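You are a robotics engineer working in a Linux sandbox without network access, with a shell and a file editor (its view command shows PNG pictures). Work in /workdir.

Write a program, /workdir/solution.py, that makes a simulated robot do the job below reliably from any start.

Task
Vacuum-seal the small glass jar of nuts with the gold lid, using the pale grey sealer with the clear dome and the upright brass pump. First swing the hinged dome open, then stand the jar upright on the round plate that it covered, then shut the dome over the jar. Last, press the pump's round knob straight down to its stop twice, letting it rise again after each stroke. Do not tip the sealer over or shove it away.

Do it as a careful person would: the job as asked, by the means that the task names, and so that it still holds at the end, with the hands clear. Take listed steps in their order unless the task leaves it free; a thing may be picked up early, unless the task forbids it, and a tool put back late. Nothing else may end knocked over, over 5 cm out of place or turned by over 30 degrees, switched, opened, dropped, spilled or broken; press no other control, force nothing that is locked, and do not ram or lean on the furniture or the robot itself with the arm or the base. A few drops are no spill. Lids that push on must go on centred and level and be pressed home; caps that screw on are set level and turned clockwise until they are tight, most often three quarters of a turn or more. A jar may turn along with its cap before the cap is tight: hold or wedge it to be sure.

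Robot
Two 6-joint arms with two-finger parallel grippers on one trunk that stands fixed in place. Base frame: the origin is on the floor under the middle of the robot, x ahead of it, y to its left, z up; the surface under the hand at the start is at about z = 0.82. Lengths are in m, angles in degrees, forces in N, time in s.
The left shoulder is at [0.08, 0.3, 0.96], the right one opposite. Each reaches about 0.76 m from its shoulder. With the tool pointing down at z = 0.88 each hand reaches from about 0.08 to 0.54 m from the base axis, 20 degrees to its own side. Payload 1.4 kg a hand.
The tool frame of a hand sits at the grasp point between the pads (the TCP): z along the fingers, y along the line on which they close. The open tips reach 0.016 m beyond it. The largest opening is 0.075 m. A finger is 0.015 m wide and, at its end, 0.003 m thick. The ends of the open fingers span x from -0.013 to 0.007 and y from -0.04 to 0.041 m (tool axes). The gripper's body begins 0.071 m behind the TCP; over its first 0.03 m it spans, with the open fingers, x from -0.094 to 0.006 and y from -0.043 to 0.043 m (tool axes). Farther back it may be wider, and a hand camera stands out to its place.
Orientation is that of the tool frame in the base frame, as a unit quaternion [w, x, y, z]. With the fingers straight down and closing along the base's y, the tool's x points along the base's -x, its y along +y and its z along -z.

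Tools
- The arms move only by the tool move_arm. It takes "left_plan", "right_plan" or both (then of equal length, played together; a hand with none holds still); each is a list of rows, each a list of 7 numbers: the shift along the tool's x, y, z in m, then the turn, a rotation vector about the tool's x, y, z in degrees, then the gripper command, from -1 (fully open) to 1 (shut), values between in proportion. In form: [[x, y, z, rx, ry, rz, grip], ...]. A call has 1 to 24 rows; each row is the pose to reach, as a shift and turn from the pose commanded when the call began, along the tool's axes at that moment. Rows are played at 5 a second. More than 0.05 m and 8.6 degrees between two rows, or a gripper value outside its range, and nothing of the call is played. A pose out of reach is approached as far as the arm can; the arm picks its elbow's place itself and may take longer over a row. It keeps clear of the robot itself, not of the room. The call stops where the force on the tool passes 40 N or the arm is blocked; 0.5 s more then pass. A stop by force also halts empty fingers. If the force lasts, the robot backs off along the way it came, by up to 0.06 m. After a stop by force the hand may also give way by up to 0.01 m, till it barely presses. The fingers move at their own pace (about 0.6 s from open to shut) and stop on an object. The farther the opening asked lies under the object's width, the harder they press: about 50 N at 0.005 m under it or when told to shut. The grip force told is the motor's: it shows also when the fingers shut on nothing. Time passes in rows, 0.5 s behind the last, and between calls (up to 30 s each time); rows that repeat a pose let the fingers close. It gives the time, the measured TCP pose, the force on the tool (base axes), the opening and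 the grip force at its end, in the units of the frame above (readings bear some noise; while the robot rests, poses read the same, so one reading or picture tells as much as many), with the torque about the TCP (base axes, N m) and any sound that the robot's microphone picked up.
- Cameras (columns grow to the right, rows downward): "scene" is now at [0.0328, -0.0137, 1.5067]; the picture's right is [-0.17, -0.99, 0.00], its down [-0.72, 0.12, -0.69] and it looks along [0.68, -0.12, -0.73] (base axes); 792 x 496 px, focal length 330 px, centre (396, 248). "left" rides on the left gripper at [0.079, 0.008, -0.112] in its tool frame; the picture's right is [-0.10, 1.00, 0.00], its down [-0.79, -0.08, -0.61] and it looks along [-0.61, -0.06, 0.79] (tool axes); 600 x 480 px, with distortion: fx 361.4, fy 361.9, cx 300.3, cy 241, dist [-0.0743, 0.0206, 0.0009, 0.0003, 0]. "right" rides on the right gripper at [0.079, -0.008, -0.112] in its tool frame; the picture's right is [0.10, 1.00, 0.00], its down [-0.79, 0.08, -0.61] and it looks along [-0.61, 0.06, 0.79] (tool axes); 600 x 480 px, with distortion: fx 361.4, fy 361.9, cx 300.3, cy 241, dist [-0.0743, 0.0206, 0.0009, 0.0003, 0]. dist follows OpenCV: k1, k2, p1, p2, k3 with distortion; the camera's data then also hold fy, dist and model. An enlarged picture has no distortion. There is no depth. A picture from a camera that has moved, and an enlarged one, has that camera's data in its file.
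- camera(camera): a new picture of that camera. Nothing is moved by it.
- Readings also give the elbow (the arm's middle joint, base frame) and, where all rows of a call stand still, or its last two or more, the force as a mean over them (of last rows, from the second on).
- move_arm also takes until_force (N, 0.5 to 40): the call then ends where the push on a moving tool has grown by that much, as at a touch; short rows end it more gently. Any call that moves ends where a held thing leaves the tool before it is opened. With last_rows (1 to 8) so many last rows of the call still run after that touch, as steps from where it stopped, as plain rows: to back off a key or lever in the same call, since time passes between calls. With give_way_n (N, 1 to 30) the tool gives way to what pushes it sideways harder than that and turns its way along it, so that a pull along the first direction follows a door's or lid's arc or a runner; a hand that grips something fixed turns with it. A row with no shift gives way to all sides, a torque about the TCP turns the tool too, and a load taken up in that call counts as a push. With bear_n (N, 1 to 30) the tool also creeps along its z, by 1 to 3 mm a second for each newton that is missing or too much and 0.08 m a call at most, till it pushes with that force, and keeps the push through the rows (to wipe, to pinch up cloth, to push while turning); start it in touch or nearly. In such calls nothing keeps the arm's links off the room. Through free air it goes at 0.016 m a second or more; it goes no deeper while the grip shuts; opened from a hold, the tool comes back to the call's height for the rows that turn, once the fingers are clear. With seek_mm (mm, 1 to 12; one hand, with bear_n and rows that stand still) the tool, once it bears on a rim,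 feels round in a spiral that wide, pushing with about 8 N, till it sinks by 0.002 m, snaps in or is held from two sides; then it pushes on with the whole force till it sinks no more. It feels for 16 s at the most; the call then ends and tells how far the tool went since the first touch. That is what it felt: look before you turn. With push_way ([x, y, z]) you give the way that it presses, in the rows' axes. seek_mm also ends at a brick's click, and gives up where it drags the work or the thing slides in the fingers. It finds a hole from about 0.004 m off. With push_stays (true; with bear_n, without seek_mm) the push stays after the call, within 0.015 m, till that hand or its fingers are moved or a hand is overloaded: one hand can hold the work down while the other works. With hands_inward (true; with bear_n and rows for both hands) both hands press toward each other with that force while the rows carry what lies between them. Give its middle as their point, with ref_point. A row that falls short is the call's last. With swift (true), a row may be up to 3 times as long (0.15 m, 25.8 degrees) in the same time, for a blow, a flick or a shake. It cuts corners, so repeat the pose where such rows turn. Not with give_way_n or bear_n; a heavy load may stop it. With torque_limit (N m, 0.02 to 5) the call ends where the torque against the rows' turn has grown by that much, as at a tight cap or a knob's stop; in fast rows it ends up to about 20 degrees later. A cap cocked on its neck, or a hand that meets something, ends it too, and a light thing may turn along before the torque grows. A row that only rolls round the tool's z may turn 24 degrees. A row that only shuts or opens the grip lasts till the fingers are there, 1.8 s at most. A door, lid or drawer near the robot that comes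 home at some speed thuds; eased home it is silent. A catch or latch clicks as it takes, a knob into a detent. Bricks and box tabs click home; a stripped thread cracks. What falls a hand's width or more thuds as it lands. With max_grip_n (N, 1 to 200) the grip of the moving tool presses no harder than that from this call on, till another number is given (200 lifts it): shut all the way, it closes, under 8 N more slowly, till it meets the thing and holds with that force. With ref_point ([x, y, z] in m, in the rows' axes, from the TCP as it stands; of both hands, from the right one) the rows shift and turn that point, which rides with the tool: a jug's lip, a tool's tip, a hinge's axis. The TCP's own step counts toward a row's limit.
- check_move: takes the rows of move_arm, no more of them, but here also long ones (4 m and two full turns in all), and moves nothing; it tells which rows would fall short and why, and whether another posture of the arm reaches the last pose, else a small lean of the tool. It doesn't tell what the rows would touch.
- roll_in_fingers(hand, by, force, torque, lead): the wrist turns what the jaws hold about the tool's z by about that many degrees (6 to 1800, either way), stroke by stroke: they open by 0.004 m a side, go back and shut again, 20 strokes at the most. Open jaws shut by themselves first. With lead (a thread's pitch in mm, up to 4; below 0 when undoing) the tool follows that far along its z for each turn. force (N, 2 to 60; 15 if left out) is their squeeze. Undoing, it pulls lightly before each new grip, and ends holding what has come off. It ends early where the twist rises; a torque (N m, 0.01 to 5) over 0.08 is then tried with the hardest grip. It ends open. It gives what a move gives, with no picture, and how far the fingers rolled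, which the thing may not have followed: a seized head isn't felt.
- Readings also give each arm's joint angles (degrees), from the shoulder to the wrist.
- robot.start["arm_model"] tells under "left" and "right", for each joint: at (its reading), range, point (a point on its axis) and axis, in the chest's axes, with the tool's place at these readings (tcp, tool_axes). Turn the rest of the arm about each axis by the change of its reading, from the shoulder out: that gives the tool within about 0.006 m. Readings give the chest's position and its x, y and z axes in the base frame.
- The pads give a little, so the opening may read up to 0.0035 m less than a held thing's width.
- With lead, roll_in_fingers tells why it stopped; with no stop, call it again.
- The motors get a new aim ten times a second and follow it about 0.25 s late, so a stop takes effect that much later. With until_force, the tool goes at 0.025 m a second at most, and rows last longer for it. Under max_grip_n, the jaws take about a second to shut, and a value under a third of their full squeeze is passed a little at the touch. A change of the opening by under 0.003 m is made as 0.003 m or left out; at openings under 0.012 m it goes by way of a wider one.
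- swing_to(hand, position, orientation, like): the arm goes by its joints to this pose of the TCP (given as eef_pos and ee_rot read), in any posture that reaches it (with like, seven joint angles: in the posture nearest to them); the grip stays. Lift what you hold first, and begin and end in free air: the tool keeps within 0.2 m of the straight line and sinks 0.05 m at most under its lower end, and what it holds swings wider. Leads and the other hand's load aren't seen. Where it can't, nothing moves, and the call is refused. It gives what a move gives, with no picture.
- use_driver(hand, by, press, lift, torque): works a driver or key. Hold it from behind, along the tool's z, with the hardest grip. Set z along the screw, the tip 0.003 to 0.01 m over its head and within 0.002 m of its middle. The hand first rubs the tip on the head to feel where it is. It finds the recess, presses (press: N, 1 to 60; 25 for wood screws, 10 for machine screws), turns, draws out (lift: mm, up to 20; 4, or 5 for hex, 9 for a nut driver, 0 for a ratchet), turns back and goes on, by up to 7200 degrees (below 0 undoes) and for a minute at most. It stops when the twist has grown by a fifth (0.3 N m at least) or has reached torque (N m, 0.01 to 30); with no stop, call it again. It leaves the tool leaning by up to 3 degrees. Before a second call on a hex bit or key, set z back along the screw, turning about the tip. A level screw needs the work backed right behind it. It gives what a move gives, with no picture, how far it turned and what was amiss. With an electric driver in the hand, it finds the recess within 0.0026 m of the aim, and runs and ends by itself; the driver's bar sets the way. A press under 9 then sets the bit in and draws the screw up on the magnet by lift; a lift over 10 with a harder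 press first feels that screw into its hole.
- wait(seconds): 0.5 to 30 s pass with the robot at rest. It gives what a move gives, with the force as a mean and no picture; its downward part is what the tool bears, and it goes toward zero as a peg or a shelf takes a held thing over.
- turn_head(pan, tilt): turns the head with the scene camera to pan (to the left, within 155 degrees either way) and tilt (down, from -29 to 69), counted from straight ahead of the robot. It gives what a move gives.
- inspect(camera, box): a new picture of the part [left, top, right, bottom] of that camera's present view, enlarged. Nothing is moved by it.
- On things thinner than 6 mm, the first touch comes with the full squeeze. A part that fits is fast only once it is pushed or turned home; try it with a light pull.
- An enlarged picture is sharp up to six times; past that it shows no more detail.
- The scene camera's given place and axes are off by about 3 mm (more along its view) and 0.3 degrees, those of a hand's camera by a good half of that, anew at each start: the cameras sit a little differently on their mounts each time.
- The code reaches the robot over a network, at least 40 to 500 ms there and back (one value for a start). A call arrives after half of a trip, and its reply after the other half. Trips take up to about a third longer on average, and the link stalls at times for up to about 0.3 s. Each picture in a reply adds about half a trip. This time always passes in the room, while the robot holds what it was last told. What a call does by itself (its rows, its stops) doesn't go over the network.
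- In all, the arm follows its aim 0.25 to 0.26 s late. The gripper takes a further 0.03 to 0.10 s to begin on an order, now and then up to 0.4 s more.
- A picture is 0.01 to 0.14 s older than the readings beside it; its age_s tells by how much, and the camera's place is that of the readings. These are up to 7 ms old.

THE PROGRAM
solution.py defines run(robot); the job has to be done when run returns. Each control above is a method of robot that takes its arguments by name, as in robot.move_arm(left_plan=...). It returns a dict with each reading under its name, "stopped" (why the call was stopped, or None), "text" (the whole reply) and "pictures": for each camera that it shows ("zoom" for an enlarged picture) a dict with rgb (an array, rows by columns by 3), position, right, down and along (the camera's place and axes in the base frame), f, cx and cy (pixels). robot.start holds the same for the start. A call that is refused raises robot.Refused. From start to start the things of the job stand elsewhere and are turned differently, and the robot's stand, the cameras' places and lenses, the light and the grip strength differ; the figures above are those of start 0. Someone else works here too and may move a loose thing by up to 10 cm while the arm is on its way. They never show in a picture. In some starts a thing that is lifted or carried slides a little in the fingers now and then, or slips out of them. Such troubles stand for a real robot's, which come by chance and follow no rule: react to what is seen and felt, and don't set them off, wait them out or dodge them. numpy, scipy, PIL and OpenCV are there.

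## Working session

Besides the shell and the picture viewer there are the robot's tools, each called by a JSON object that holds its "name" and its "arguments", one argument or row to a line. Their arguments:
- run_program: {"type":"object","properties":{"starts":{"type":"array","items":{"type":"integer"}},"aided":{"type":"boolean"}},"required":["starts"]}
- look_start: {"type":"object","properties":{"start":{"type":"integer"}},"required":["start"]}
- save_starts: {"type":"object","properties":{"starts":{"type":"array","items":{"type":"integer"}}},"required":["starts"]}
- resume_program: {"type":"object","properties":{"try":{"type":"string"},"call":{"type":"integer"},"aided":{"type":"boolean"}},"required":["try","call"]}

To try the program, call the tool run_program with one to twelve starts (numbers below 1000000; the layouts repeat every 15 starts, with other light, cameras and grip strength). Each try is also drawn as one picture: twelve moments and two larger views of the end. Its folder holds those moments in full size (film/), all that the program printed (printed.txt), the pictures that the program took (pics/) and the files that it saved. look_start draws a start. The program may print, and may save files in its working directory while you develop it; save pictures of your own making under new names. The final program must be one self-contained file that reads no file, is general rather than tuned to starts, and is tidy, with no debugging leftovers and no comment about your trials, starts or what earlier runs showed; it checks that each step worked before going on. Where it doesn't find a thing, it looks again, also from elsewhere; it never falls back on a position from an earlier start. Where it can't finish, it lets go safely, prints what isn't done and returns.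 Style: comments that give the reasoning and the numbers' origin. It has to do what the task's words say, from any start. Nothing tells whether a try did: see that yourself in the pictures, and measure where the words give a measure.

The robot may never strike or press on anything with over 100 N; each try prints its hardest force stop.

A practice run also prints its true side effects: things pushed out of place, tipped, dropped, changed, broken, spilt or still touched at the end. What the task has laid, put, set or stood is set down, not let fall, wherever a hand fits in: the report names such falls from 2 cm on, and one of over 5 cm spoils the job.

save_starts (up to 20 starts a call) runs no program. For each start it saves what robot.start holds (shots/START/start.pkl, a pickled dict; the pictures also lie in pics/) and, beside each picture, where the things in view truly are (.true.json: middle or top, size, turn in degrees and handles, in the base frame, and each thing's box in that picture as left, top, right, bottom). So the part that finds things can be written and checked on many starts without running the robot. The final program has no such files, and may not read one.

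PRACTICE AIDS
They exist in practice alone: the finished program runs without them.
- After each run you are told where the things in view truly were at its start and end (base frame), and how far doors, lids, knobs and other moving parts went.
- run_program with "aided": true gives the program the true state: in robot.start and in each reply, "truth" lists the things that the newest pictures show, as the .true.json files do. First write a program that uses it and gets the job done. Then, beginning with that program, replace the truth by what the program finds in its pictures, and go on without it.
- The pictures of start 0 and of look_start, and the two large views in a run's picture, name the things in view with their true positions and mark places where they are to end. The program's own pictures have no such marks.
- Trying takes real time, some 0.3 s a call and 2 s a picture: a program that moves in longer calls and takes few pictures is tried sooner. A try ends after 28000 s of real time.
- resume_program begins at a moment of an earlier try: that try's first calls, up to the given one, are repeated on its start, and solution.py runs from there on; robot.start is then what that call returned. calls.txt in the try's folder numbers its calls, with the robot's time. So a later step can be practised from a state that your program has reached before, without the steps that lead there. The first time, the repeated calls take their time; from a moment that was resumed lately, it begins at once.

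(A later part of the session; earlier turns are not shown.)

```bash
cd /workdir; ls; wc -l src/*; ls runs | tail -30
```

```text
__pycache__
dev
pics
runs
shots
show.py
solution.py
src
start0
tmp
   96 src/a_head.py
   70 src/b_geom.py
  321 src/c_see.py
  201 src/d_arm.py
   98 src/e_bench.py
  342 src/f_job.py
 1128 total
008_start14
008_start3
008_start4
008_start6
009_start1
010_start0
011_start1
011_start12
011_start3
012_start16
012_start17
012_start19
012_start20
013_start16
014_start21
014_start22
014_start23
014_start24
015_start25
015_start26
015_start27
015_start28
015_start29
016_start26
017_start30
017_start33
017_start40
017_start42
017_start43
017_start44
```

```bash
cd /workdir; cat src/a_head.py src/b_geom.py
```

```text
"""Vacuum-seals the jar of nuts: opens the dome, stands the jar on the plate, shuts the dome, pumps twice.

Things are found by fitting their known outlines to the edges in a picture. Before each step the
head camera looks the bench over, with the hands out of the way; what it sees decides the next
step, so a step that failed or was undone is simply taken again. Within a step, the hand's camera
guides the last centimetres, since the arms' readings are too coarse for a jar that is only 3 mm
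narrower than the open fingers.

Lengths are in m, forces in N, and angles in degrees unless a comment says radians.
"""

import collections
import contextlib
import itertools

import cv2
import numpy as np
from numpy.linalg import inv as inverse
from scipy.spatial.transform import Rotation

# The sealer, as measured in calibrated pictures. Its frame lies at the middle of the plate, with x
# toward the hinge and z up. Turned parts are lists of (radius, height).
BASE_BOX = (-0.115, -0.170, -0.030), (0.095, 0.090, 0.0)  # opposite corners
GASKET = (0.0677, 0.076)  # inner and outer radius
BUTTON = (-0.100, 0.0), [(0.008, 0.0), (0.008, 0.005)]  # the vent, which must not be pressed
GAUGE = (-0.060, -0.125), 0.025  # middle and radius
NEEDLE_REST, GAUGE_SPAN = 120, 240  # the needle turns clockwise from the one, by the other at full vacuum
PUMP_AT = (0.020, -0.125)
BARREL = [(0.0217, 0.0), (0.0217, 0.1095)]
ROD_RADIUS = 0.0048
KNOB = [(0.012, 0.186), (0.0224, 0.192), (0.0224, 0.195), (0.015, 0.206)]
PUMP_STROKE = 0.065
HINGE = np.array([0.088, 0.0, 0.012])
DOME_STOP = 88
DOME = [(0.0715, 0.002), (0.0715, 0.113), (0.039, 0.138)]
HANDLE = [(-0.072, 0.040), (-0.090, 0.050), (-0.100, 0.066), (-0.100, 0.084), (-0.090, 0.100), (-0.072, 0.110)]  # x, z
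HANDLE_RADIUS = 0.005
# What the hand has to keep off: boxes by their corners, widened by a radius.
SOLIDS = [(*BASE_BOX, 0.0), ((*BUTTON[0], 0.0), (*BUTTON[0], 0.005), 0.008), ((*PUMP_AT, 0.0), (*PUMP_AT, 0.206), 0.023)]

# The jar, measured likewise, from the middle of its foot.
JAR_BODY = [(0.030, 0.0), (0.036, 0.0055), (0.036, 0.0565), (0.0275, 0.072)]
JAR_COLLAR = (0.0305, 0.0735)
LID = [(0.030, 0.078), (0.030, 0.093)]

# The bench: its height from the robot's description, and as much of it as the arms can reach.
TABLE = 0.82
BENCH_X, BENCH_Y = (0.20, 0.85), (-0.55, 0.55)

# The hand in the tool's frame, from the robot's description and the pictures of its own camera.
WRIST = np.array([-0.043, 0.0, -0.13])
FINGER = np.array([(-0.060, 0.0, -0.062), (-0.047, 0.0, -0.045), (-0.002, 0.0, 0.015), (0.007, 0.0015, 0.016),
                   (0.007, 0.003, 0.016), (0.007, 0.008, -0.012), (0.007, 0.025, -0.052), (0.007, 0.026, -0.070)])
PALM = [(0.007, -0.06, -0.062), (0.007, 0.06, -0.062), (-0.06, 0.06, -0.09), (-0.06, -0.06, -0.09)]
# Balls (x, y, z, radius) on the open hand's corners: fingers, body, camera and wrist.
HAND = np.array([(x, side * y, z, radius) for side in (1, -1) for x, y, z, radius in [
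    (0.002, 0.038, 0.012, 0.005), (0.002, 0.042, -0.012, 0.005), (0.002, 0.050, -0.032, 0.005),
    (0.002, 0.059, -0.052, 0.005), (0.002, 0.059, -0.070, 0.005), (-0.055, 0.050, -0.066, 0.005),
    (-0.089, 0.040, -0.076, 0.005), (0.0, 0.040, -0.100, 0.006), (0.050, 0.004, -0.125, 0.012),
    (0.090, 0.002, -0.126, 0.018), (-0.043, 0.0, -0.16, 0.045)]])
OPEN, SHUT = -1.0, 1.0

# Seeing. An outline has a support of about 0.8 on its thing and about 0.3 on clutter. The stricter
# limit is for a search of the whole bench, which gives chance more tries.
SEEN, CLEARLY_SEEN = 0.5, 0.65
EDGE_STEP = 0.015  # the step in tone that counts as half an edge: about the cameras' grain
SPREAD_COST = 0.008  # the support that lying one spread off costs a fit: about half a stroke's worth
# Spreads of the hand's error, as shifts and then turns in radians. Three full ones cover the 2 to 6
# degrees by which the readings may be off; less is new after a look in a like posture, or the same.
FULL_DOUBT = [0.006, 0.006, 0.006, 0.035, 0.05, 0.035]
SOME_DOUBT = [0.006, 0.006, 0.006, 0.02, 0.03, 0.02]
SLIGHT_DOUBT = [0.003, 0.003, 0.003, 0.015, 0.02, 0.015]

# Moving. A joint gives by its torque over its stiffness (N m a radian), which comes to about 0.01 m
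# a newton at the tool. Speeds are in m a row, under move_arm's limit of 0.05.
STIFFNESS = np.array([80.0, 80.0, 80.0, 10.0, 10.0, 10.0])
NO_FORCE = (0.0, 0.0, 0.0)
MOST_TRIM = np.radians(3)  # more than a joint's friction explains would mean that the hand leans on something
FAST, BRISK, GENTLE, SLOW = 0.0499, 0.035, 0.015, 0.006
# The hands travel in a lane over the bench's front edge, higher than the pump and the bottles.
LANE_X, LANE_Z, PARK_X = 0.31, 1.06, 0.28
HEAD_TILT = 50  # puts the middle of the bench in the middle of the picture

# The job. Forces are as measured by the arm's give.
HANDLE_GRIP = np.array([-0.097, 0.0, 0.055])  # low on the handle, which is nearest when the dome is open
HINGE_FRICTION = 3.5  # at the handle; a first guess that each swing corrects
DOME_WEIGHT, DOME_LEAN = 2.2, 36  # the weight's most at the handle, and the rise from the hinge to the centre of mass
WIDE_OPEN = 75  # from here on the dome leaves room for the jar and the hand
APPROACH = (0.11, 0.09), (0.06, 0.025), (0.036, 0.01)  # stages before the grasp of the jar: so far back, so far up
JAR_WEIGHT = 2.5
CARRY_HEIGHT = 0.015  # over the base: clears the vent button by 0.01 m, and keeps a fall short if the jar slips
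PRESS_POINT = np.array([0.007, 0.0, -0.008])  # on the flat underside of the fingers
PUMP_FORCE = 24.0  # the spring and the vacuum take about 20 N at the stop
STROKE_SHARE = 0.152  # a full stroke draws this share of the air that is left under the dome
STROKES = 2
MOST_TRIES = 6  # at any one step


# ---------------------------------------------------------------- frames

def turn(vector):
    """Rotation matrix of a rotation vector in radians."""
    return cv2.Rodrigues(np.array(vector, float))[0]


def turn_between(a, b):
    """Rotation vector (base axes, radians) that takes the axes a to the axes b."""
    return Rotation.from_matrix(b @ a.T).as_rotvec()


def frame(position=(0, 0, 0), axes=np.eye(3)):
    """A pose as a 4 x 4 matrix."""
    pose = np.eye(4)
    pose[:3, :3], pose[:3, 3] = axes, position
    return pose


def apply(pose, points):
    return np.asarray(points, float) @ pose[:3, :3].T + pose[:3, 3]


def about(point, vector):
    """The motion that turns by a rotation vector about a point."""
    axes = turn(vector)
    return frame(point - axes @ point, axes)


def tool_pose(position, yaw, pitch):
    """The tool with level jaws, its fingers pointing to yaw and pitch degrees below the horizon."""
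    level = np.array([[0, 0, 1], [0, 1, 0], [-1, 0, 0]])
    return frame(position, Rotation.from_euler("ZY", [yaw, pitch], degrees=True).as_matrix() @ level)


def up(height):
    return np.array([0.0, 0.0, height])


def unit(vectors):
    return vectors / np.linalg.norm(vectors, axis=-1, keepdims=True)


def distance(a, b):
    return np.linalg.norm(a[:3, 3] - b[:3, 3])


def heading(pose):
    """Where a thing's x axis or a tool's fingers point, in degrees: both have their y axis level."""
    return np.degrees(np.arctan2(-pose[0, 1], pose[1, 1]))


def standing(position, yaw):
    return frame(position, turn(up(np.radians(yaw))))


def short_of(pose, back, above):
    """A tool's pose drawn back on the level, and raised."""
    return frame(turn(up(np.radians(heading(pose)))) @ [-back, 0, above]) @ pose


def line_between(start, end, step):
    """Even steps up to end. A turn of 8.6 degrees counts like 0.05 m, as in the limits of a row."""
    shift, swing = end[:3, 3] - start[:3, 3], turn_between(start[:3, :3], end[:3, :3])
    length = max(np.linalg.norm(shift), np.degrees(np.linalg.norm(swing)) * 0.05 / 8.6)
    count = max(1, int(np.ceil(length / step)))
    return [frame(start[:3, 3] + shift * share, turn(swing * share) @ start[:3, :3])
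            for share in np.arange(1, count + 1) / count]
```

```bash
cd /workdir; cat src/c_see.py
```

```text
# ---------------------------------------------------------------- outlines
# An outline is an array of short straight strokes, one a row: both ends (3 + 3 numbers) and
# the stroke's shade. Shade 1 says that the picture is darker on the stroke's left, as seen by
# the camera, -1 that it is brighter there, 0 that either may be.

def strokes(line, shade=0, length=0.008):
    """Cuts a polyline into strokes of about equal length."""
    line = np.asarray(line, float)
    run = np.r_[0, np.cumsum(np.linalg.norm(np.diff(line, axis=0), axis=1))]
    marks = np.linspace(0, run[-1], max(1, round(run[-1] / length)) + 1)
    ends = np.column_stack([np.interp(marks, run, column) for column in line.T])
    return np.column_stack([ends[:-1], ends[1:], np.full(len(ends) - 1, shade)])


def circle(centre, radius, height, start=0.0, span=2 * np.pi):
    """A level circle or arc, anticlockwise from above, so with its inside on the left."""
    angles = start + np.linspace(0, span, 73)
    return np.column_stack([centre[0] + radius * np.cos(angles), centre[1] + radius * np.sin(angles),
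                            np.full(len(angles), height)])


def near_arc(eye, centre, radius, height):
    """The part of a rim round an upright cylinder that faces the eye."""
    way = eye[:2] - centre
    half = np.arccos(min(1.0, radius / np.linalg.norm(way)))
    return circle(centre, radius, height, np.arctan2(way[1], way[0]) - half, 2 * half)


def turned(centre, profile):
    """Points on an upright turned body, given by (radius, height) pairs."""
    return np.vstack([circle(centre, radius, height)[:-1] for radius, height in profile])


def silhouette(eye, points):
    """The closed line round a convex body as the eye sees it, with the body on its left."""
    along = unit(points.mean(axis=0) - eye)
    right = unit(np.cross(along, up(1)))
    seen = (points - eye) @ np.column_stack([right, np.cross(right, along), along])
    hull = cv2.convexHull(np.float32(1000 * seen[:, :2] / seen[:, 2:]), returnPoints=False)[:, 0]
    return points[np.r_[hull, hull[0]]]


def bar(eye, line, radius, shade=0, length=0.008):
    """Both edges of a round bar that runs along a polyline."""
    line = np.asarray(line, float)
    side = np.cross(np.gradient(line, axis=0), eye - line)
    side *= radius / np.linalg.norm(side, axis=1, keepdims=True)
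    return np.vstack([strokes(line + side, shade, length), strokes((line - side)[::-1], shade, length)])


def dome_swing(angle):
    """Takes points of the shut dome to where they are when it is open by angle degrees."""
    return about(HINGE, [0, np.radians(angle), 0])


def handle_outline(eye, angle):
    line = np.array([(x, 0, z) for x, z in HANDLE])
    outward = unit(np.cross([0, 1, 0], np.gradient(line, axis=0)))
    skin = np.vstack([line + HANDLE_RADIUS * (np.cos(a) * outward + [0, np.sin(a), 0]) for a in np.arange(12) * np.pi / 6])
    return strokes(silhouette(eye, apply(dome_swing(angle), skin)), 1, 0.005)


def dome_outline(eye, angle):
    """The dome's glass and its handle."""
    swing = dome_swing(angle)
    return np.vstack([strokes(silhouette(eye, apply(swing, turned((0, 0), DOME))), length=0.012),
                      strokes(apply(swing, circle((0, 0), *DOME[0])), length=0.012), handle_outline(eye, angle)])


def grasp_outline(eye, angle):
    """What the hand sees in front of the handle. A rim that lies on the gasket would be mistaken for its edges."""
    return dome_outline(eye, angle) if angle > 20 else np.vstack([base_outline(eye), handle_outline(eye, angle)])


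def knob_outline(eye):
    rod = [(*PUMP_AT, BARREL[-1][1] + 0.01), (*PUMP_AT, KNOB[0][1] - 0.015)]
    return np.vstack([strokes(silhouette(eye, turned(PUMP_AT, KNOB)), length=0.005), bar(eye, rod, ROD_RADIUS)])


def base_outline(eye):
    """What is fixed on the sealer's base: gasket, vent button, gauge and the pump's barrel."""
    return np.vstack([strokes(circle((0, 0), GASKET[0], 0.001), -1, 0.012),
                      strokes(circle((0, 0), GASKET[1], 0.001), 1, 0.012),
                      strokes(silhouette(eye, turned(*BUTTON)), 1, 0.004),
                      strokes(circle(*GAUGE, 0.001)),
                      strokes(silhouette(eye, turned(PUMP_AT, BARREL)))])


def sealer_outline(eye):
    return np.vstack([base_outline(eye), knob_outline(eye)])


def lid_outline(eye):
    (radius, low), (_, high) = LID
    parts = [strokes(silhouette(eye, turned((0, 0), LID)), length=0.005)]
    if not low - 0.01 < eye[2] < high + 0.02:
        parts.append(strokes(near_arc(eye, (0, 0), radius, high if eye[2] > high else low), length=0.005))
    return np.vstack(parts)


def glass_outline(eye):
    glass = strokes(silhouette(eye, turned((0, 0), JAR_BODY)))
    middles = (glass[:, :3] + glass[:, 3:6]) / 2
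    # Left out: the neck, and what lies behind the lid.
    sight = middles[:, None] + np.linspace(0, 0.1, 21)[:, None] * unit(eye - middles)[:, None]
    behind = (np.hypot(sight[..., 0], sight[..., 1]) < LID[0][0] + 0.001) & (abs(sight[..., 2] - 0.083) < 0.012)
    return glass[~behind.any(axis=1)]


def jar_outline(eye):
    return np.vstack([lid_outline(eye), glass_outline(eye), strokes(near_arc(eye, (0, 0), *JAR_COLLAR))])


def gauge_outline(eye):
    return strokes(circle(*GAUGE, 0.001), length=0.005)


def finger_edges(opening):
    """The two fingers' silhouettes as a hand's camera sees them, in the tool's frame."""
    one = FINGER + [0, opening / 2, 0]
    return one, one * [1, -1, 1]


def finger_outline(opening):
    """The fingers' edges near their tips, where nothing else of the gripper lies behind them."""
    lines = [np.vstack([0.7 * edge[1] + 0.3 * edge[2], edge[2:7]]) for edge in finger_edges(opening)]
    return np.vstack([strokes(line[i:i + 2], length=0.005) for line in lines for i in range(len(line) - 1)])


# ---------------------------------------------------------------- seeing

class View:
    """One picture and its camera. Its edges are matched with the outlines of known things."""

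    def __init__(self, picture):
        self.eye = np.array(picture["position"], float)
        self.axes = np.array([picture[name] for name in ("right", "down", "along")], float)
        self.pose = frame(self.eye, self.axes.T)
        self.focal = np.array([picture["f"], picture.get("fy", picture["f"])])
        self.middle = np.array([picture["cx"], picture["cy"]]) - 0.5
        self.lens = picture.get("dist", np.zeros(5))
        self.size = np.array(picture["rgb"].shape[1::-1])
        self.rgb = np.float32(picture["rgb"]) / 255
        # The root evens out the contrast of edges in light and in shade.
        self.tone = cv2.GaussianBlur(np.sqrt(self.rgb + 0.02), (0, 0), 0.7)
        self.free = np.ones(self.rgb.shape[:2], np.float32)

    def project(self, points):
        seen = (np.asarray(points, float) - self.eye) @ self.axes.T
        x, y = np.moveaxis(np.clip(seen[..., :2] / np.maximum(seen[..., 2:], 0.01), -2, 2), -1, 0)
        k1, k2, p1, p2, k3 = self.lens
        r = x * x + y * y
        gain = 1 + r * (k1 + r * (k2 + r * k3))
        bent = [x * gain + 2 * p1 * x * y + p2 * (r + 2 * x * x), y * gain + 2 * p2 * x * y + p1 * (r + 2 * y * y)]
        return self.middle + self.focal * np.stack(bent, axis=-1)

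    def sample(self, image, pixels):
        flat = np.float32(pixels).reshape(len(pixels), -1, 2)
        values = cv2.remap(image, flat, None, cv2.INTER_LINEAR)
        return values.reshape(pixels.shape[:-1] + image.shape[2:])

    def hide(self, corners):
        """Leaves out the part of the picture within a polygon given in the base frame."""
        polygon = [np.int32(np.round(self.project(corners)))]
        cv2.fillPoly(self.free, polygon, 0)
        cv2.polylines(self.free, polygon, True, 0, 7)

    def lay(self, outline, pose):
        """The strokes of a thing at a pose: their ends in the thing's frame and in the picture,
        their normals (to the left) and their shades."""
        rows = outline(apply(inverse(pose), self.eye))
        ends = rows[:, :6].reshape(-1, 2, 3)
        pixels = self.project(apply(pose, ends))
        way = pixels[:, 1] - pixels[:, 0]
        normals = way[:, ::-1] * [1, -1] / (np.linalg.norm(way, axis=1, keepdims=True) + 1e-9)
        return ends, pixels, normals, rows[:, 6]

    def edges(self, pixels, normals, shades, reach):
        """Looks up to reach pixels to both sides of each stroke for an edge that runs like it.
        Gives the edge's offset, its clearness from 0 to 1 and whether the stroke is in view."""
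        offsets = np.arange(-reach - 1, reach + 1.01, 0.5)
        along = np.linspace(0.05, 0.95, 8)[:, None]
        spots = pixels[:, None, 0] * (1 - along) + pixels[:, None, 1] * along
        grid = spots[:, :, None] + offsets[:, None] * normals[:, None, None]
        in_view = self.sample(self.free, spots).min(axis=1) > 0.5
        tone = self.sample(self.tone, grid)
        steps = tone[:, :, 2:] - tone[:, :, :-2]
        step = steps.mean(axis=1)
        # A true edge steps alike all along the stroke; grain and clutter scatter.
        strength = np.linalg.norm(step, axis=2)
        scatter = np.linalg.norm(steps.std(axis=1), axis=2)
        strength *= (shades[:, None] * step.sum(axis=2) <= 0) & (self.sample(self.free, grid).min(axis=1)[:, 1:-1] > 0.5)
        peak = (strength[:, 1:-1] >= strength[:, :-2]) & (strength[:, 1:-1] > strength[:, 2:])
        clear = (strength ** 2 / (strength ** 2 + scatter ** 2 + EDGE_STEP ** 2))[:, 1:-1] * peak
        offsets = offsets[2:-2]
        best = np.argmax(clear * strength[:, 1:-1] ** 0.25 * np.exp(-(offsets / reach) ** 2), axis=1)
        rows = np.arange(len(best))
        before, at, after = (strength[rows, best + i] for i in range(3))
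        fine = np.clip(0.25 * (after - before) / np.maximum(2 * at - before - after, 1e-9), -0.25, 0.25)
        return offsets[best] + fine, clear[rows, best] * in_view, in_view

    def support(self, outline, pose, slack=1.5):
        """The share of a thing's outline in view that lies on edges, to within slack pixels."""
        _, pixels, normals, shades = self.lay(outline, pose)
        _, clear, in_view = self.edges(pixels, normals, shades, slack)
        return clear.sum() / max(in_view.sum(), 0.35 * len(clear))

    def fit(self, outline, place, spread, guess=None, reaches=(8, 6, 4, 3, 2, 2)):
        """Moves the numbers that place() turns into a thing's pose till its outline lies on
        edges. They are expected near zero, within spread."""
        spread = np.asarray(spread, float)
        x = np.zeros(len(spread)) if guess is None else np.array(guess, float)
        for reach in reaches:
            ends, pixels, normals, shades = self.lay(outline, place(x))
            offsets, clear, _ = self.edges(pixels, normals, shades, reach)
            slopes = np.column_stack([
                np.sum((self.project(apply(place(x + nudge), ends)) - pixels).mean(axis=1) * normals, axis=1) * 100
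                for nudge in np.diag(spread / 100)])
            change = np.zeros(len(x))
            for _ in range(6):
                weights = clear / (1 + (3 * (slopes @ change - offsets) / reach) ** 2) ** 2
                change = np.linalg.solve((slopes.T * weights) @ slopes + np.eye(len(x)),
                                         (slopes.T * weights) @ offsets - x / spread)
            x = x + change * spread
        return x

    def starts(self, outline, place, spread, guess, count):
        """Likely numbers within three spreads of a guess. The outline is slid over the picture's
        edges, in steps of size and slant that are small enough for the blur of those edges."""
        ends, pixels, normals, _ = self.lay(outline, place(guess))
        slopes = np.stack([(self.project(apply(place(guess + nudge), ends)) - pixels).mean(axis=1) * 100
                           for nudge in np.diag(spread / 100)], axis=-1)
        shifting = slopes.mean(axis=0)
        by_shift = np.linalg.pinv(shifting, 1e-3)
        warping = slopes @ (np.eye(len(spread)) - by_shift @ shifting)
        _, sizes, modes = np.linalg.svd(np.einsum("sp,spn->sn", normals, warping) / np.sqrt(len(slopes)), False)
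        counts = np.minimum(np.round(2.5 * sizes / 2.5), 5).astype(int)
        steps = [np.linspace(-2.5, 2.5, 2 * n + 1) if n else [0.0] for n in counts[:2]]
        span = np.int32(np.clip(3 * np.linalg.norm(shifting, axis=1), 4, 200) / 2)
        field = (edge_field(self.tone, 2.0) * self.free)[::2, ::2]
        field = np.pad(field, ((2 * span[1],) * 2, (2 * span[0],) * 2))
        found = []
        for amounts in itertools.product(*steps):
            warp = np.array(amounts) @ modes[:len(amounts)]
            score = slide(field, (pixels.mean(axis=1) + warping @ warp) / 2 + 2 * span, normals, span)
            for v, u in peaks(score, 3, count):
                change = warp + by_shift @ (2 * (np.array([u, v]) - span) - shifting @ warp)
                found.append((score[v, u] - 0.002 * change @ change, change, 2 * np.array([u, v])))
        found.sort(key=lambda entry: -entry[0])
        best = []
        for entry in found:
            if len(best) < count and sum(np.linalg.norm(entry[2] - other[2]) < 8 for other in best) < 2:
                best.append(entry)
        return [guess + change * spread for _, change, _ in best]

    def find(self, outline, place, spread):
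        """Like fit, but searches all that lies within three spreads. Gives the numbers and their support."""
        spread = np.asarray(spread, float)

        def worth(x):
            return self.support(outline, place(x)) - SPREAD_COST * np.sum((x / spread) ** 2)

        best = np.zeros(len(spread))
        # The second round makes up for the perspective that a long slide leaves out.
        for share, count in ((1.0, 8), (0.5, 3)):
            fits = [self.fit(outline, place, spread, x) for x in self.starts(outline, place, share * spread, best, count)]
            best = max(fits + [best], key=worth)
        return best, self.support(outline, place(best))

    def rims(self, radii, height, count):
        """The likeliest middles of level rims over the bench, each with its clearness from 0 to 1.
        The picture is redrawn as a map at the rims' height, where they are true circles."""
        cell = 0.002
        ys, xs = np.meshgrid(np.arange(*BENCH_Y, cell), np.arange(*BENCH_X, cell), indexing="ij")
        plan = np.stack([xs, ys, np.full_like(xs, height)], axis=-1)
        field = edge_field(self.sample(self.tone, self.project(plan)), 0.8)
        ways = circle((0, 0), 1, 0)[:-1, :2]
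        span = np.array(xs.shape[::-1]) // 2
        spots = np.vstack([2 * span + ways * radius / cell for radius in radii])
        score = slide(np.pad(field, ((span[1], span[1] + 2), (span[0], span[0] + 2))), spots, np.tile(ways, (len(radii), 1)), span)
        return [(plan[v, u], score[v, u]) for v, u in peaks(score[:len(xs), :len(xs[0])], 10, count)]

    def needle(self, sealer):
        """How far the gauge's needle has turned from its rest, in degrees; None if it isn't seen."""
        x, support = self.find(gauge_outline, lambda x: sealer @ frame((*x, 0)), [0.002, 0.002])
        spots = np.stack(np.meshgrid(*[np.linspace(-0.02, 0.02, 161)] * 2), axis=-1)
        dial = np.dstack([spots + GAUGE[0] + x, np.full(spots.shape[:2], 0.002)])
        red, green, _ = np.moveaxis(self.sample(self.rgb, self.project(apply(sealer, dial))), -1, 0)
        redness = (red - green) / (red + green + 0.1) * (np.linalg.norm(spots, axis=-1) < 0.02)
        redness -= np.median(redness)
        if support < SEEN or redness.max() < 0.08:
            return None
        needle = spots[redness > 0.5 * redness.max()]
        way = np.linalg.eigh(np.cov(needle.T))[1][:, 1]
        way *= np.sign(way @ needle.mean(axis=0))
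        return (NEEDLE_REST - np.degrees(np.arctan2(way[1], way[0])) + 60) % 360 - 60


def slide(field, spots, normals, span):
    """How well spots with these normals lie on the edges of a field, for each shift within span."""
    wide, high = span
    score = np.zeros((2 * high + 1, 2 * wide + 1), np.complex64)
    for (u, v), (nu, nv) in zip(np.int32(np.round(spots)), normals):
        if wide <= u < field.shape[1] - wide and high <= v < field.shape[0] - high:
            score += field[v - high:v + high + 1, u - wide:u + wide + 1] * np.complex64(nu - 1j * nv) ** 2
    return score.real / len(spots)


def edge_field(tone, blur):
    """Per pixel a complex number: twice the direction of the edge's normal, and its clearness up to 1."""
    slope = cv2.Sobel(tone, cv2.CV_32F, 1, 0, scale=0.125) + 1j * cv2.Sobel(tone, cv2.CV_32F, 0, 1, scale=0.125)
    field = (slope ** 2).sum(axis=2) / ((abs(slope) ** 2).sum(axis=2) + 0.03 ** 2)
    return cv2.GaussianBlur(field.real, (0, 0), blur) + 1j * cv2.GaussianBlur(field.imag, (0, 0), blur)


def peaks(score, apart, count):
    """Rows and columns of the highest local maxima."""
    tops = np.argwhere(score == cv2.dilate(score, np.ones((2 * apart + 1,) * 2, np.uint8)))
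    return tops[np.argsort(-score[tuple(tops.T)])[:count]]
```

```bash
cd /workdir; cat src/d_arm.py src/e_bench.py
```

```text
# ---------------------------------------------------------------- the arms

class Trouble(Exception):
    """One try at a step went wrong. The hand withdraws and the bench is looked over anew."""


def hand_error(x):
    """A shift and a turn about the wrist: what small errors of the joints make of the tool's pose."""
    return frame(x[:3]) @ about(WRIST, x[3:])


class Arm:
    """Takes the tool to true poses. Two things stand in the way of that: the readings are off
    (error, found with the hand's camera) and the soft joints stop short of their aim (trim,
    found from the readings)."""

    def __init__(self, robot, side):
        self.robot, self.side = robot, side
        start, model = robot.start, robot.start["arm_model"][side]
        chest = frame(start["chest position"], np.transpose(start["chest axes"]))
        real = np.ptp(model["range"], axis=1) > 0
        self.zero, self.limits = np.radians(model["at"])[real], np.radians(model["range"])[real]
        self.points = apply(chest, model["point"])[real]
        self.axes = unit(np.array(model["axis"])[real] @ chest[:3, :3].T)
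        self.tool = chest @ frame(model["tcp"], Rotation.from_matrix(np.transpose(model["tool_axes"])).as_matrix())
        self.note(start)
        self.aim, self.grip, self.held = self.read, OPEN, None
        self.error, self.trim = np.eye(4), np.zeros(6)
        # The camera sits a little differently at each start; its view of the fingers tells how.
        view = View(start["pictures"][side])
        x, support = view.find(lambda eye: finger_outline(self.width), lambda x: self.read @ frame(x), [0.0015] * 3)
        self.mount = inverse(self.read @ frame(x * (support > SEEN))) @ view.pose

    def command(self, control, **arguments):
        try:
            reply = getattr(self.robot, control)(**arguments)
        except self.robot.Refused as refusal:
            raise Trouble(f"the robot refused a move ({refusal})") from refusal
        self.note(reply)
        return reply

    def note(self, reply):
        w, x, y, z = reply[self.side + "_ee_rot"]
        self.read = frame(reply[self.side + "_eef_pos"], Rotation.from_quat([x, y, z, w]).as_matrix())
        self.width, self.angles = reply[self.side + "_gripper_width"], reply[self.side + "_joint angles"]

    @property
    def pose(self):
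        return self.read @ self.error

    def bearing(self, point):
        """The direction of a point from the arm's upright first axis, in degrees."""
        way = point - self.points[0]
        return np.degrees(np.arctan2(way[1], way[0]))

    def forward(self, joints):
        """The tool's pose at these joint angles, and its shift and turn for a turn of each joint."""
        pose, points, axes = np.eye(4), [], []
        for point, axis, angle in zip(self.points, self.axes, joints - self.zero):
            points.append(apply(pose, point))
            axes.append(pose[:3, :3] @ axis)
            pose = pose @ about(point, axis * angle)
        pose = pose @ self.tool
        return pose, np.vstack([np.cross(axes, pose[:3, 3] - points).T, np.transpose(axes)])

    def solve(self, goal):
        """The joint angles that come nearest to a true pose, and by how much they miss it."""
        goal = goal @ inverse(self.error)
        weights = np.repeat([1.0, 0.2], 3)  # a radian counts like the hand's length
        joints = self.zero
        for _ in range(60):
            pose, slopes = self.forward(joints)
            miss = weights * np.r_[goal[:3, 3] - pose[:3, 3], turn_between(pose[:3, :3], goal[:3, :3])]
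            slopes = weights[:, None] * slopes
            damping = 2e-5 + 0.2 * np.linalg.norm(miss)
            change = slopes.T @ np.linalg.solve(slopes @ slopes.T + damping * np.eye(6), miss)
            joints = np.clip(joints + change, *self.limits.T)
            if abs(change).max() < 1e-4:
                break
        return joints, np.linalg.norm(miss)

    def joints(self, goal):
        joints, miss = self.solve(goal)
        if miss > 0.015:
            raise Trouble(f"the {self.side} hand can't reach {goal[:3, 3].round(3)}")
        return joints

    def reaches(self, goal, spare=0.02):
        """Whether a pose is in reach with some spare for the corrections that are still to come."""
        outward = unit((goal[:3, 3] - self.points[0]) * [1, 1, 0])
        return all(self.solve(pose)[1] < 0.0005 for pose in (frame(spare * outward) @ goal, goal))

    def aim_for(self, goal, force=NO_FORCE):
        """The command that holds the tool at goal while it exerts a force. Each joint is a spring,
        so each is aimed past its place by its torque over its stiffness."""
        joints = self.joints(goal)
        torques = np.asarray(force) @ self.forward(joints)[1][:3]
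        return self.forward(joints + self.trim + torques / STIFFNESS)[0]

    def play(self, aims, step=BRISK, **options):
        """Commands straight lines through the aims, step metres a row."""
        path = [self.aim]
        for aim in aims:
            path += line_between(path[-1], aim, step)
        for first in range(1, len(path), 24):
            part = path[first:first + 24]
            moves = inverse(self.aim) @ np.array(part)
            rows = np.column_stack([moves[:, :3, 3], Rotation.from_matrix(moves[:, :3, :3]).as_rotvec(degrees=True),
                                    np.full(len(moves), self.grip)])
            reply = self.command("move_arm", **{self.side + "_plan": rows.tolist()}, **options)
            self.aim = part[-1]
            if reply["stopped"]:
                # The command is now where the tool was at the stop, and the arm may have sprung
                # back since. The load on the joints tells that place to about a centimetre.
                joints = self.joints(self.pose)
                load = np.r_[reply[self.side + "_wrist_force"], reply[self.side + "_wrist_torque"]]
                self.aim = self.forward(joints - load @ self.forward(joints)[1] / STIFFNESS)[0]
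                raise Trouble(reply["stopped"])

    def renew_aim(self):
        """Rows only tell changes. In free air, this commands the aim outright, which ends any doubt about it."""
        x, y, z, w = Rotation.from_matrix(self.aim[:3, :3]).as_quat()
        self.command("swing_to", hand=self.side, position=self.aim[:3, 3].tolist(), orientation=[w, x, y, z], like=self.angles)

    def move(self, *goals, step=BRISK, force=NO_FORCE):
        """Goes through the goals. The last comes twice, so that the arm is at rest when it is read."""
        aims = [self.aim_for(goal, force) for goal in goals]
        self.play(aims + aims[-1:], step)

    def reach(self, *goals, within=0.002, step=BRISK, force=NO_FORCE):
        """Goes through the goals and trims the joints till the tool is at the last one, to within
        so much along each of its axes."""
        goal = goals[-1]
        self.move(*goals, step=step, force=force)
        for _ in range(8):
            if np.all(abs(apply(inverse(goal), self.pose[:3, 3])) < within):
                break
            self.trim = np.clip(self.trim + self.joints(goal) - self.joints(self.pose), -MOST_TRIM, MOST_TRIM)
            self.move(goal, force=force)
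        if distance(self.pose, goal) > 0.012:
            raise Trouble(f"something keeps the {self.side} hand from its place")

    def set_grip(self, grip, force=None):
        """Opens or shuts the fingers in place; force limits their squeeze."""
        self.grip = grip
        self.play([self.aim] * 3, **({"max_grip_n": force} if force else {}))

    def let_go(self):
        """The last resort, where the hand couldn't withdraw."""
        if self.grip != OPEN:
            with contextlib.suppress(Trouble):
                self.set_grip(OPEN)

    def holds_jar(self):
        """Even a jar that has slid down to its neck keeps the fingers this far apart."""
        return self.width > 0.05

    def view(self):
        """A new picture from the hand, less what its own fingers and body cover."""
        view = View(self.robot.camera(camera=self.side)["pictures"][self.side])
        for corners in (*finger_edges(self.width), PALM):
            view.hide(apply(view.pose @ inverse(self.mount), corners))
        return view

    def look(self, name, outline, pose, doubt=SLIGHT_DOUBT):
        """Finds the error of the readings from a thing whose pose the head camera gave. Whatever
        is wrong with that pose goes into the error too, so the hand meets the thing all the same."""
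        view = self.view()
        if self.held is not None:
            view.hide(silhouette(view.eye, apply(view.pose @ inverse(self.mount) @ self.held, turned((0, 0), JAR_BODY + LID))))
        x, support = view.find(outline, lambda x: view.pose @ inverse(self.pose @ hand_error(x) @ self.mount) @ pose, doubt)
        if support < SEEN:
            raise Trouble(f"the {self.side} hand doesn't see the {name} where it was")
        self.error = self.error @ hand_error(x)

    def look_at_held(self):
        """The jar may slide in the fingers; this finds where it sits now."""
        view = self.view()
        seat = view.pose @ inverse(self.mount)
        x, support = view.find(jar_outline, lambda x: seat @ frame(x) @ self.held, [0.005, 0.001, 0.005])
        if support > SEEN:
            self.held = frame(x) @ self.held

    def gate(self, pose):
        """The place in the free lane over the bench's front edge from which a pose is approached."""
        way = pose[:3, 3] - self.points[0]
        place = self.points[0] + way * min(1, (LANE_X - self.points[0][0]) / way[0])
        return tool_pose([*place[:2], max(LANE_Z, pose[2, 3])], self.bearing(place), 50)

    def travel(self, goal, **options):
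        self.reach(self.gate(goal), goal, **options)

    def park(self, *first, aside=0.0):
        """Takes the hand by way of the lane to where it hides nothing from the head camera."""
        shoulder = self.points[0][1]
        rest = tool_pose([PARK_X, shoulder + np.sign(shoulder) * aside, LANE_Z], 0, 60)
        self.trim = np.zeros(6)
        self.move(*first, rest)
        self.renew_aim()


# ---------------------------------------------------------------- the bench, as the head camera sees it

class Bench:
    """Where the sealer, the jar and their neighbours stand, and the state of dome and gauge."""

    def __init__(self, robot):
        self.robot = robot
        self.wide = self.sealer = self.angle = self.jar = None
        self.neighbours = []

    def look(self, pan):
        self.robot.turn_head(pan=pan, tilt=HEAD_TILT)
        self.wide = View(self.robot.camera(camera="scene")["pictures"]["scene"])

    def zoom(self, points):
        """An enlarged picture of the part of the view round these points."""
        pixels = self.wide.project(points)
        middle = (pixels.min(axis=0) + pixels.max(axis=0)) / 2
        half = self.wide.size * np.clip(np.max((np.ptp(pixels, axis=0) + 20) / self.wide.size), 1 / 6, 1) / 2
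        middle = np.clip(middle, half, self.wide.size - half)
        box = np.int32(np.r_[middle - half, middle + half]).tolist()
        return View(self.robot.inspect(camera="scene", box=box)["pictures"]["zoom"])

    def find_sealer(self):
        """The black gasket is the one ring of its size; the pump, gauge and button round it give the turn."""
        for middle, _ in self.wide.rims(GASKET, TABLE - BASE_BOX[0][2], 2):
            guess = max((standing(middle, yaw) for yaw in range(0, 360, 3)),
                        key=lambda pose: self.wide.support(sealer_outline, pose))
            parts = np.vstack([sealer_outline(self.wide.eye), dome_outline(self.wide.eye, DOME_STOP)])
            close = self.zoom(apply(guess, parts[:, :3]))

            def place(x):
                return guess @ standing(x[:3], x[3])

            x, support = close.find(sealer_outline, place, [0.004, 0.004, 0.002, 2.0])
            if support > CLEARLY_SEEN:
                self.sealer = place(x)
                self.angle = max(np.arange(0, DOME_STOP + 0.1, 0.5),
                                 key=lambda angle: close.support(lambda eye: dome_outline(eye, angle), self.sealer, 2))
                return True
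        return False

    def find_jar(self):
        """The plate is tried first, since the dome's glare may hide the lid's rim. Then each rim of the
        lid's size, at its height over the bench or the base, is enlarged till one has the jar's outline."""
        guesses = []
        for level in (self.table, self.sealer[2, 3]):
            for middle, clearness in self.wide.rims([LID[1][0]], level + LID[1][1], 6):
                if clearness > 0.3 and self.ground(middle) == level:
                    guesses.append(frame([*middle[:2], level]))
        guesses.sort(key=lambda guess: -self.wide.support(jar_outline, guess))
        for guess in [self.sealer] + guesses[:5]:
            close = self.zoom(apply(guess, turned((0, 0), JAR_BODY + LID)))
            x, support = close.find(jar_outline, lambda x: frame(x) @ guess, [0.004, 0.004, 0.001])
            if support > CLEARLY_SEEN:
                self.jar = frame(x) @ guess
                self.find_neighbours()
                return True
        return False

    def find_neighbours(self):
        """Other round things of about the jar's height, which the hand has to pass."""
        self.neighbours = [middle for middle, clearness in self.wide.rims([0.023], self.table + 0.09, 5)
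                           if clearness > 0.55 and self.ground(middle) == self.table
                           and np.linalg.norm((middle - self.jar[:3, 3])[:2]) > 0.05]

    def needle(self):
        """The gauge's reading. The base is fitted anew, since a turn of the sealer would pass for one of the needle."""
        close = self.zoom(apply(self.sealer, base_outline(self.wide.eye)[:, :3]))
        x = close.fit(base_outline, lambda x: self.sealer @ standing((*x[:2], 0), x[2]), [0.003, 0.003, 2.0])
        return close.needle(self.sealer @ standing((*x[:2], 0), x[2]))

    @property
    def table(self):
        return self.sealer[2, 3] + BASE_BOX[0][2]

    def ground(self, point):
        """The height of what lies under a point."""
        local = apply(inverse(self.sealer), point)[:2]
        on_base = np.all(local > BASE_BOX[0][:2]) and np.all(local < BASE_BOX[1][:2])
        return self.sealer[2, 3] if on_base else self.table

    def clearance(self, poses):
        """The least gap between the open hand at these poses and the bench, the sealer with its
        dome open, and the neighbours."""
        def gap(points, low, high, radius):
            outside = np.maximum(np.maximum(low - points, points - high), 0)
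            return np.hypot(np.maximum(np.hypot(outside[:, 0], outside[:, 1]) - radius, 0), outside[:, 2])

        points = np.vstack([apply(pose, HAND[:, :3]) for pose in poses])
        local = apply(inverse(self.sealer), points)
        dome = apply(dome_swing(self.angle), turned((0, 0), DOME))
        solids = SOLIDS + [(dome.min(axis=0), dome.max(axis=0), 0)]
        gaps = [points[:, 2] - self.table] + [gap(local, *solid) for solid in solids]
        gaps += [gap(points, top - up(0.09), top, 0.028) for top in self.neighbours]
        return np.min(np.min(gaps, axis=0) - np.tile(HAND[:, 3], len(poses)))
```

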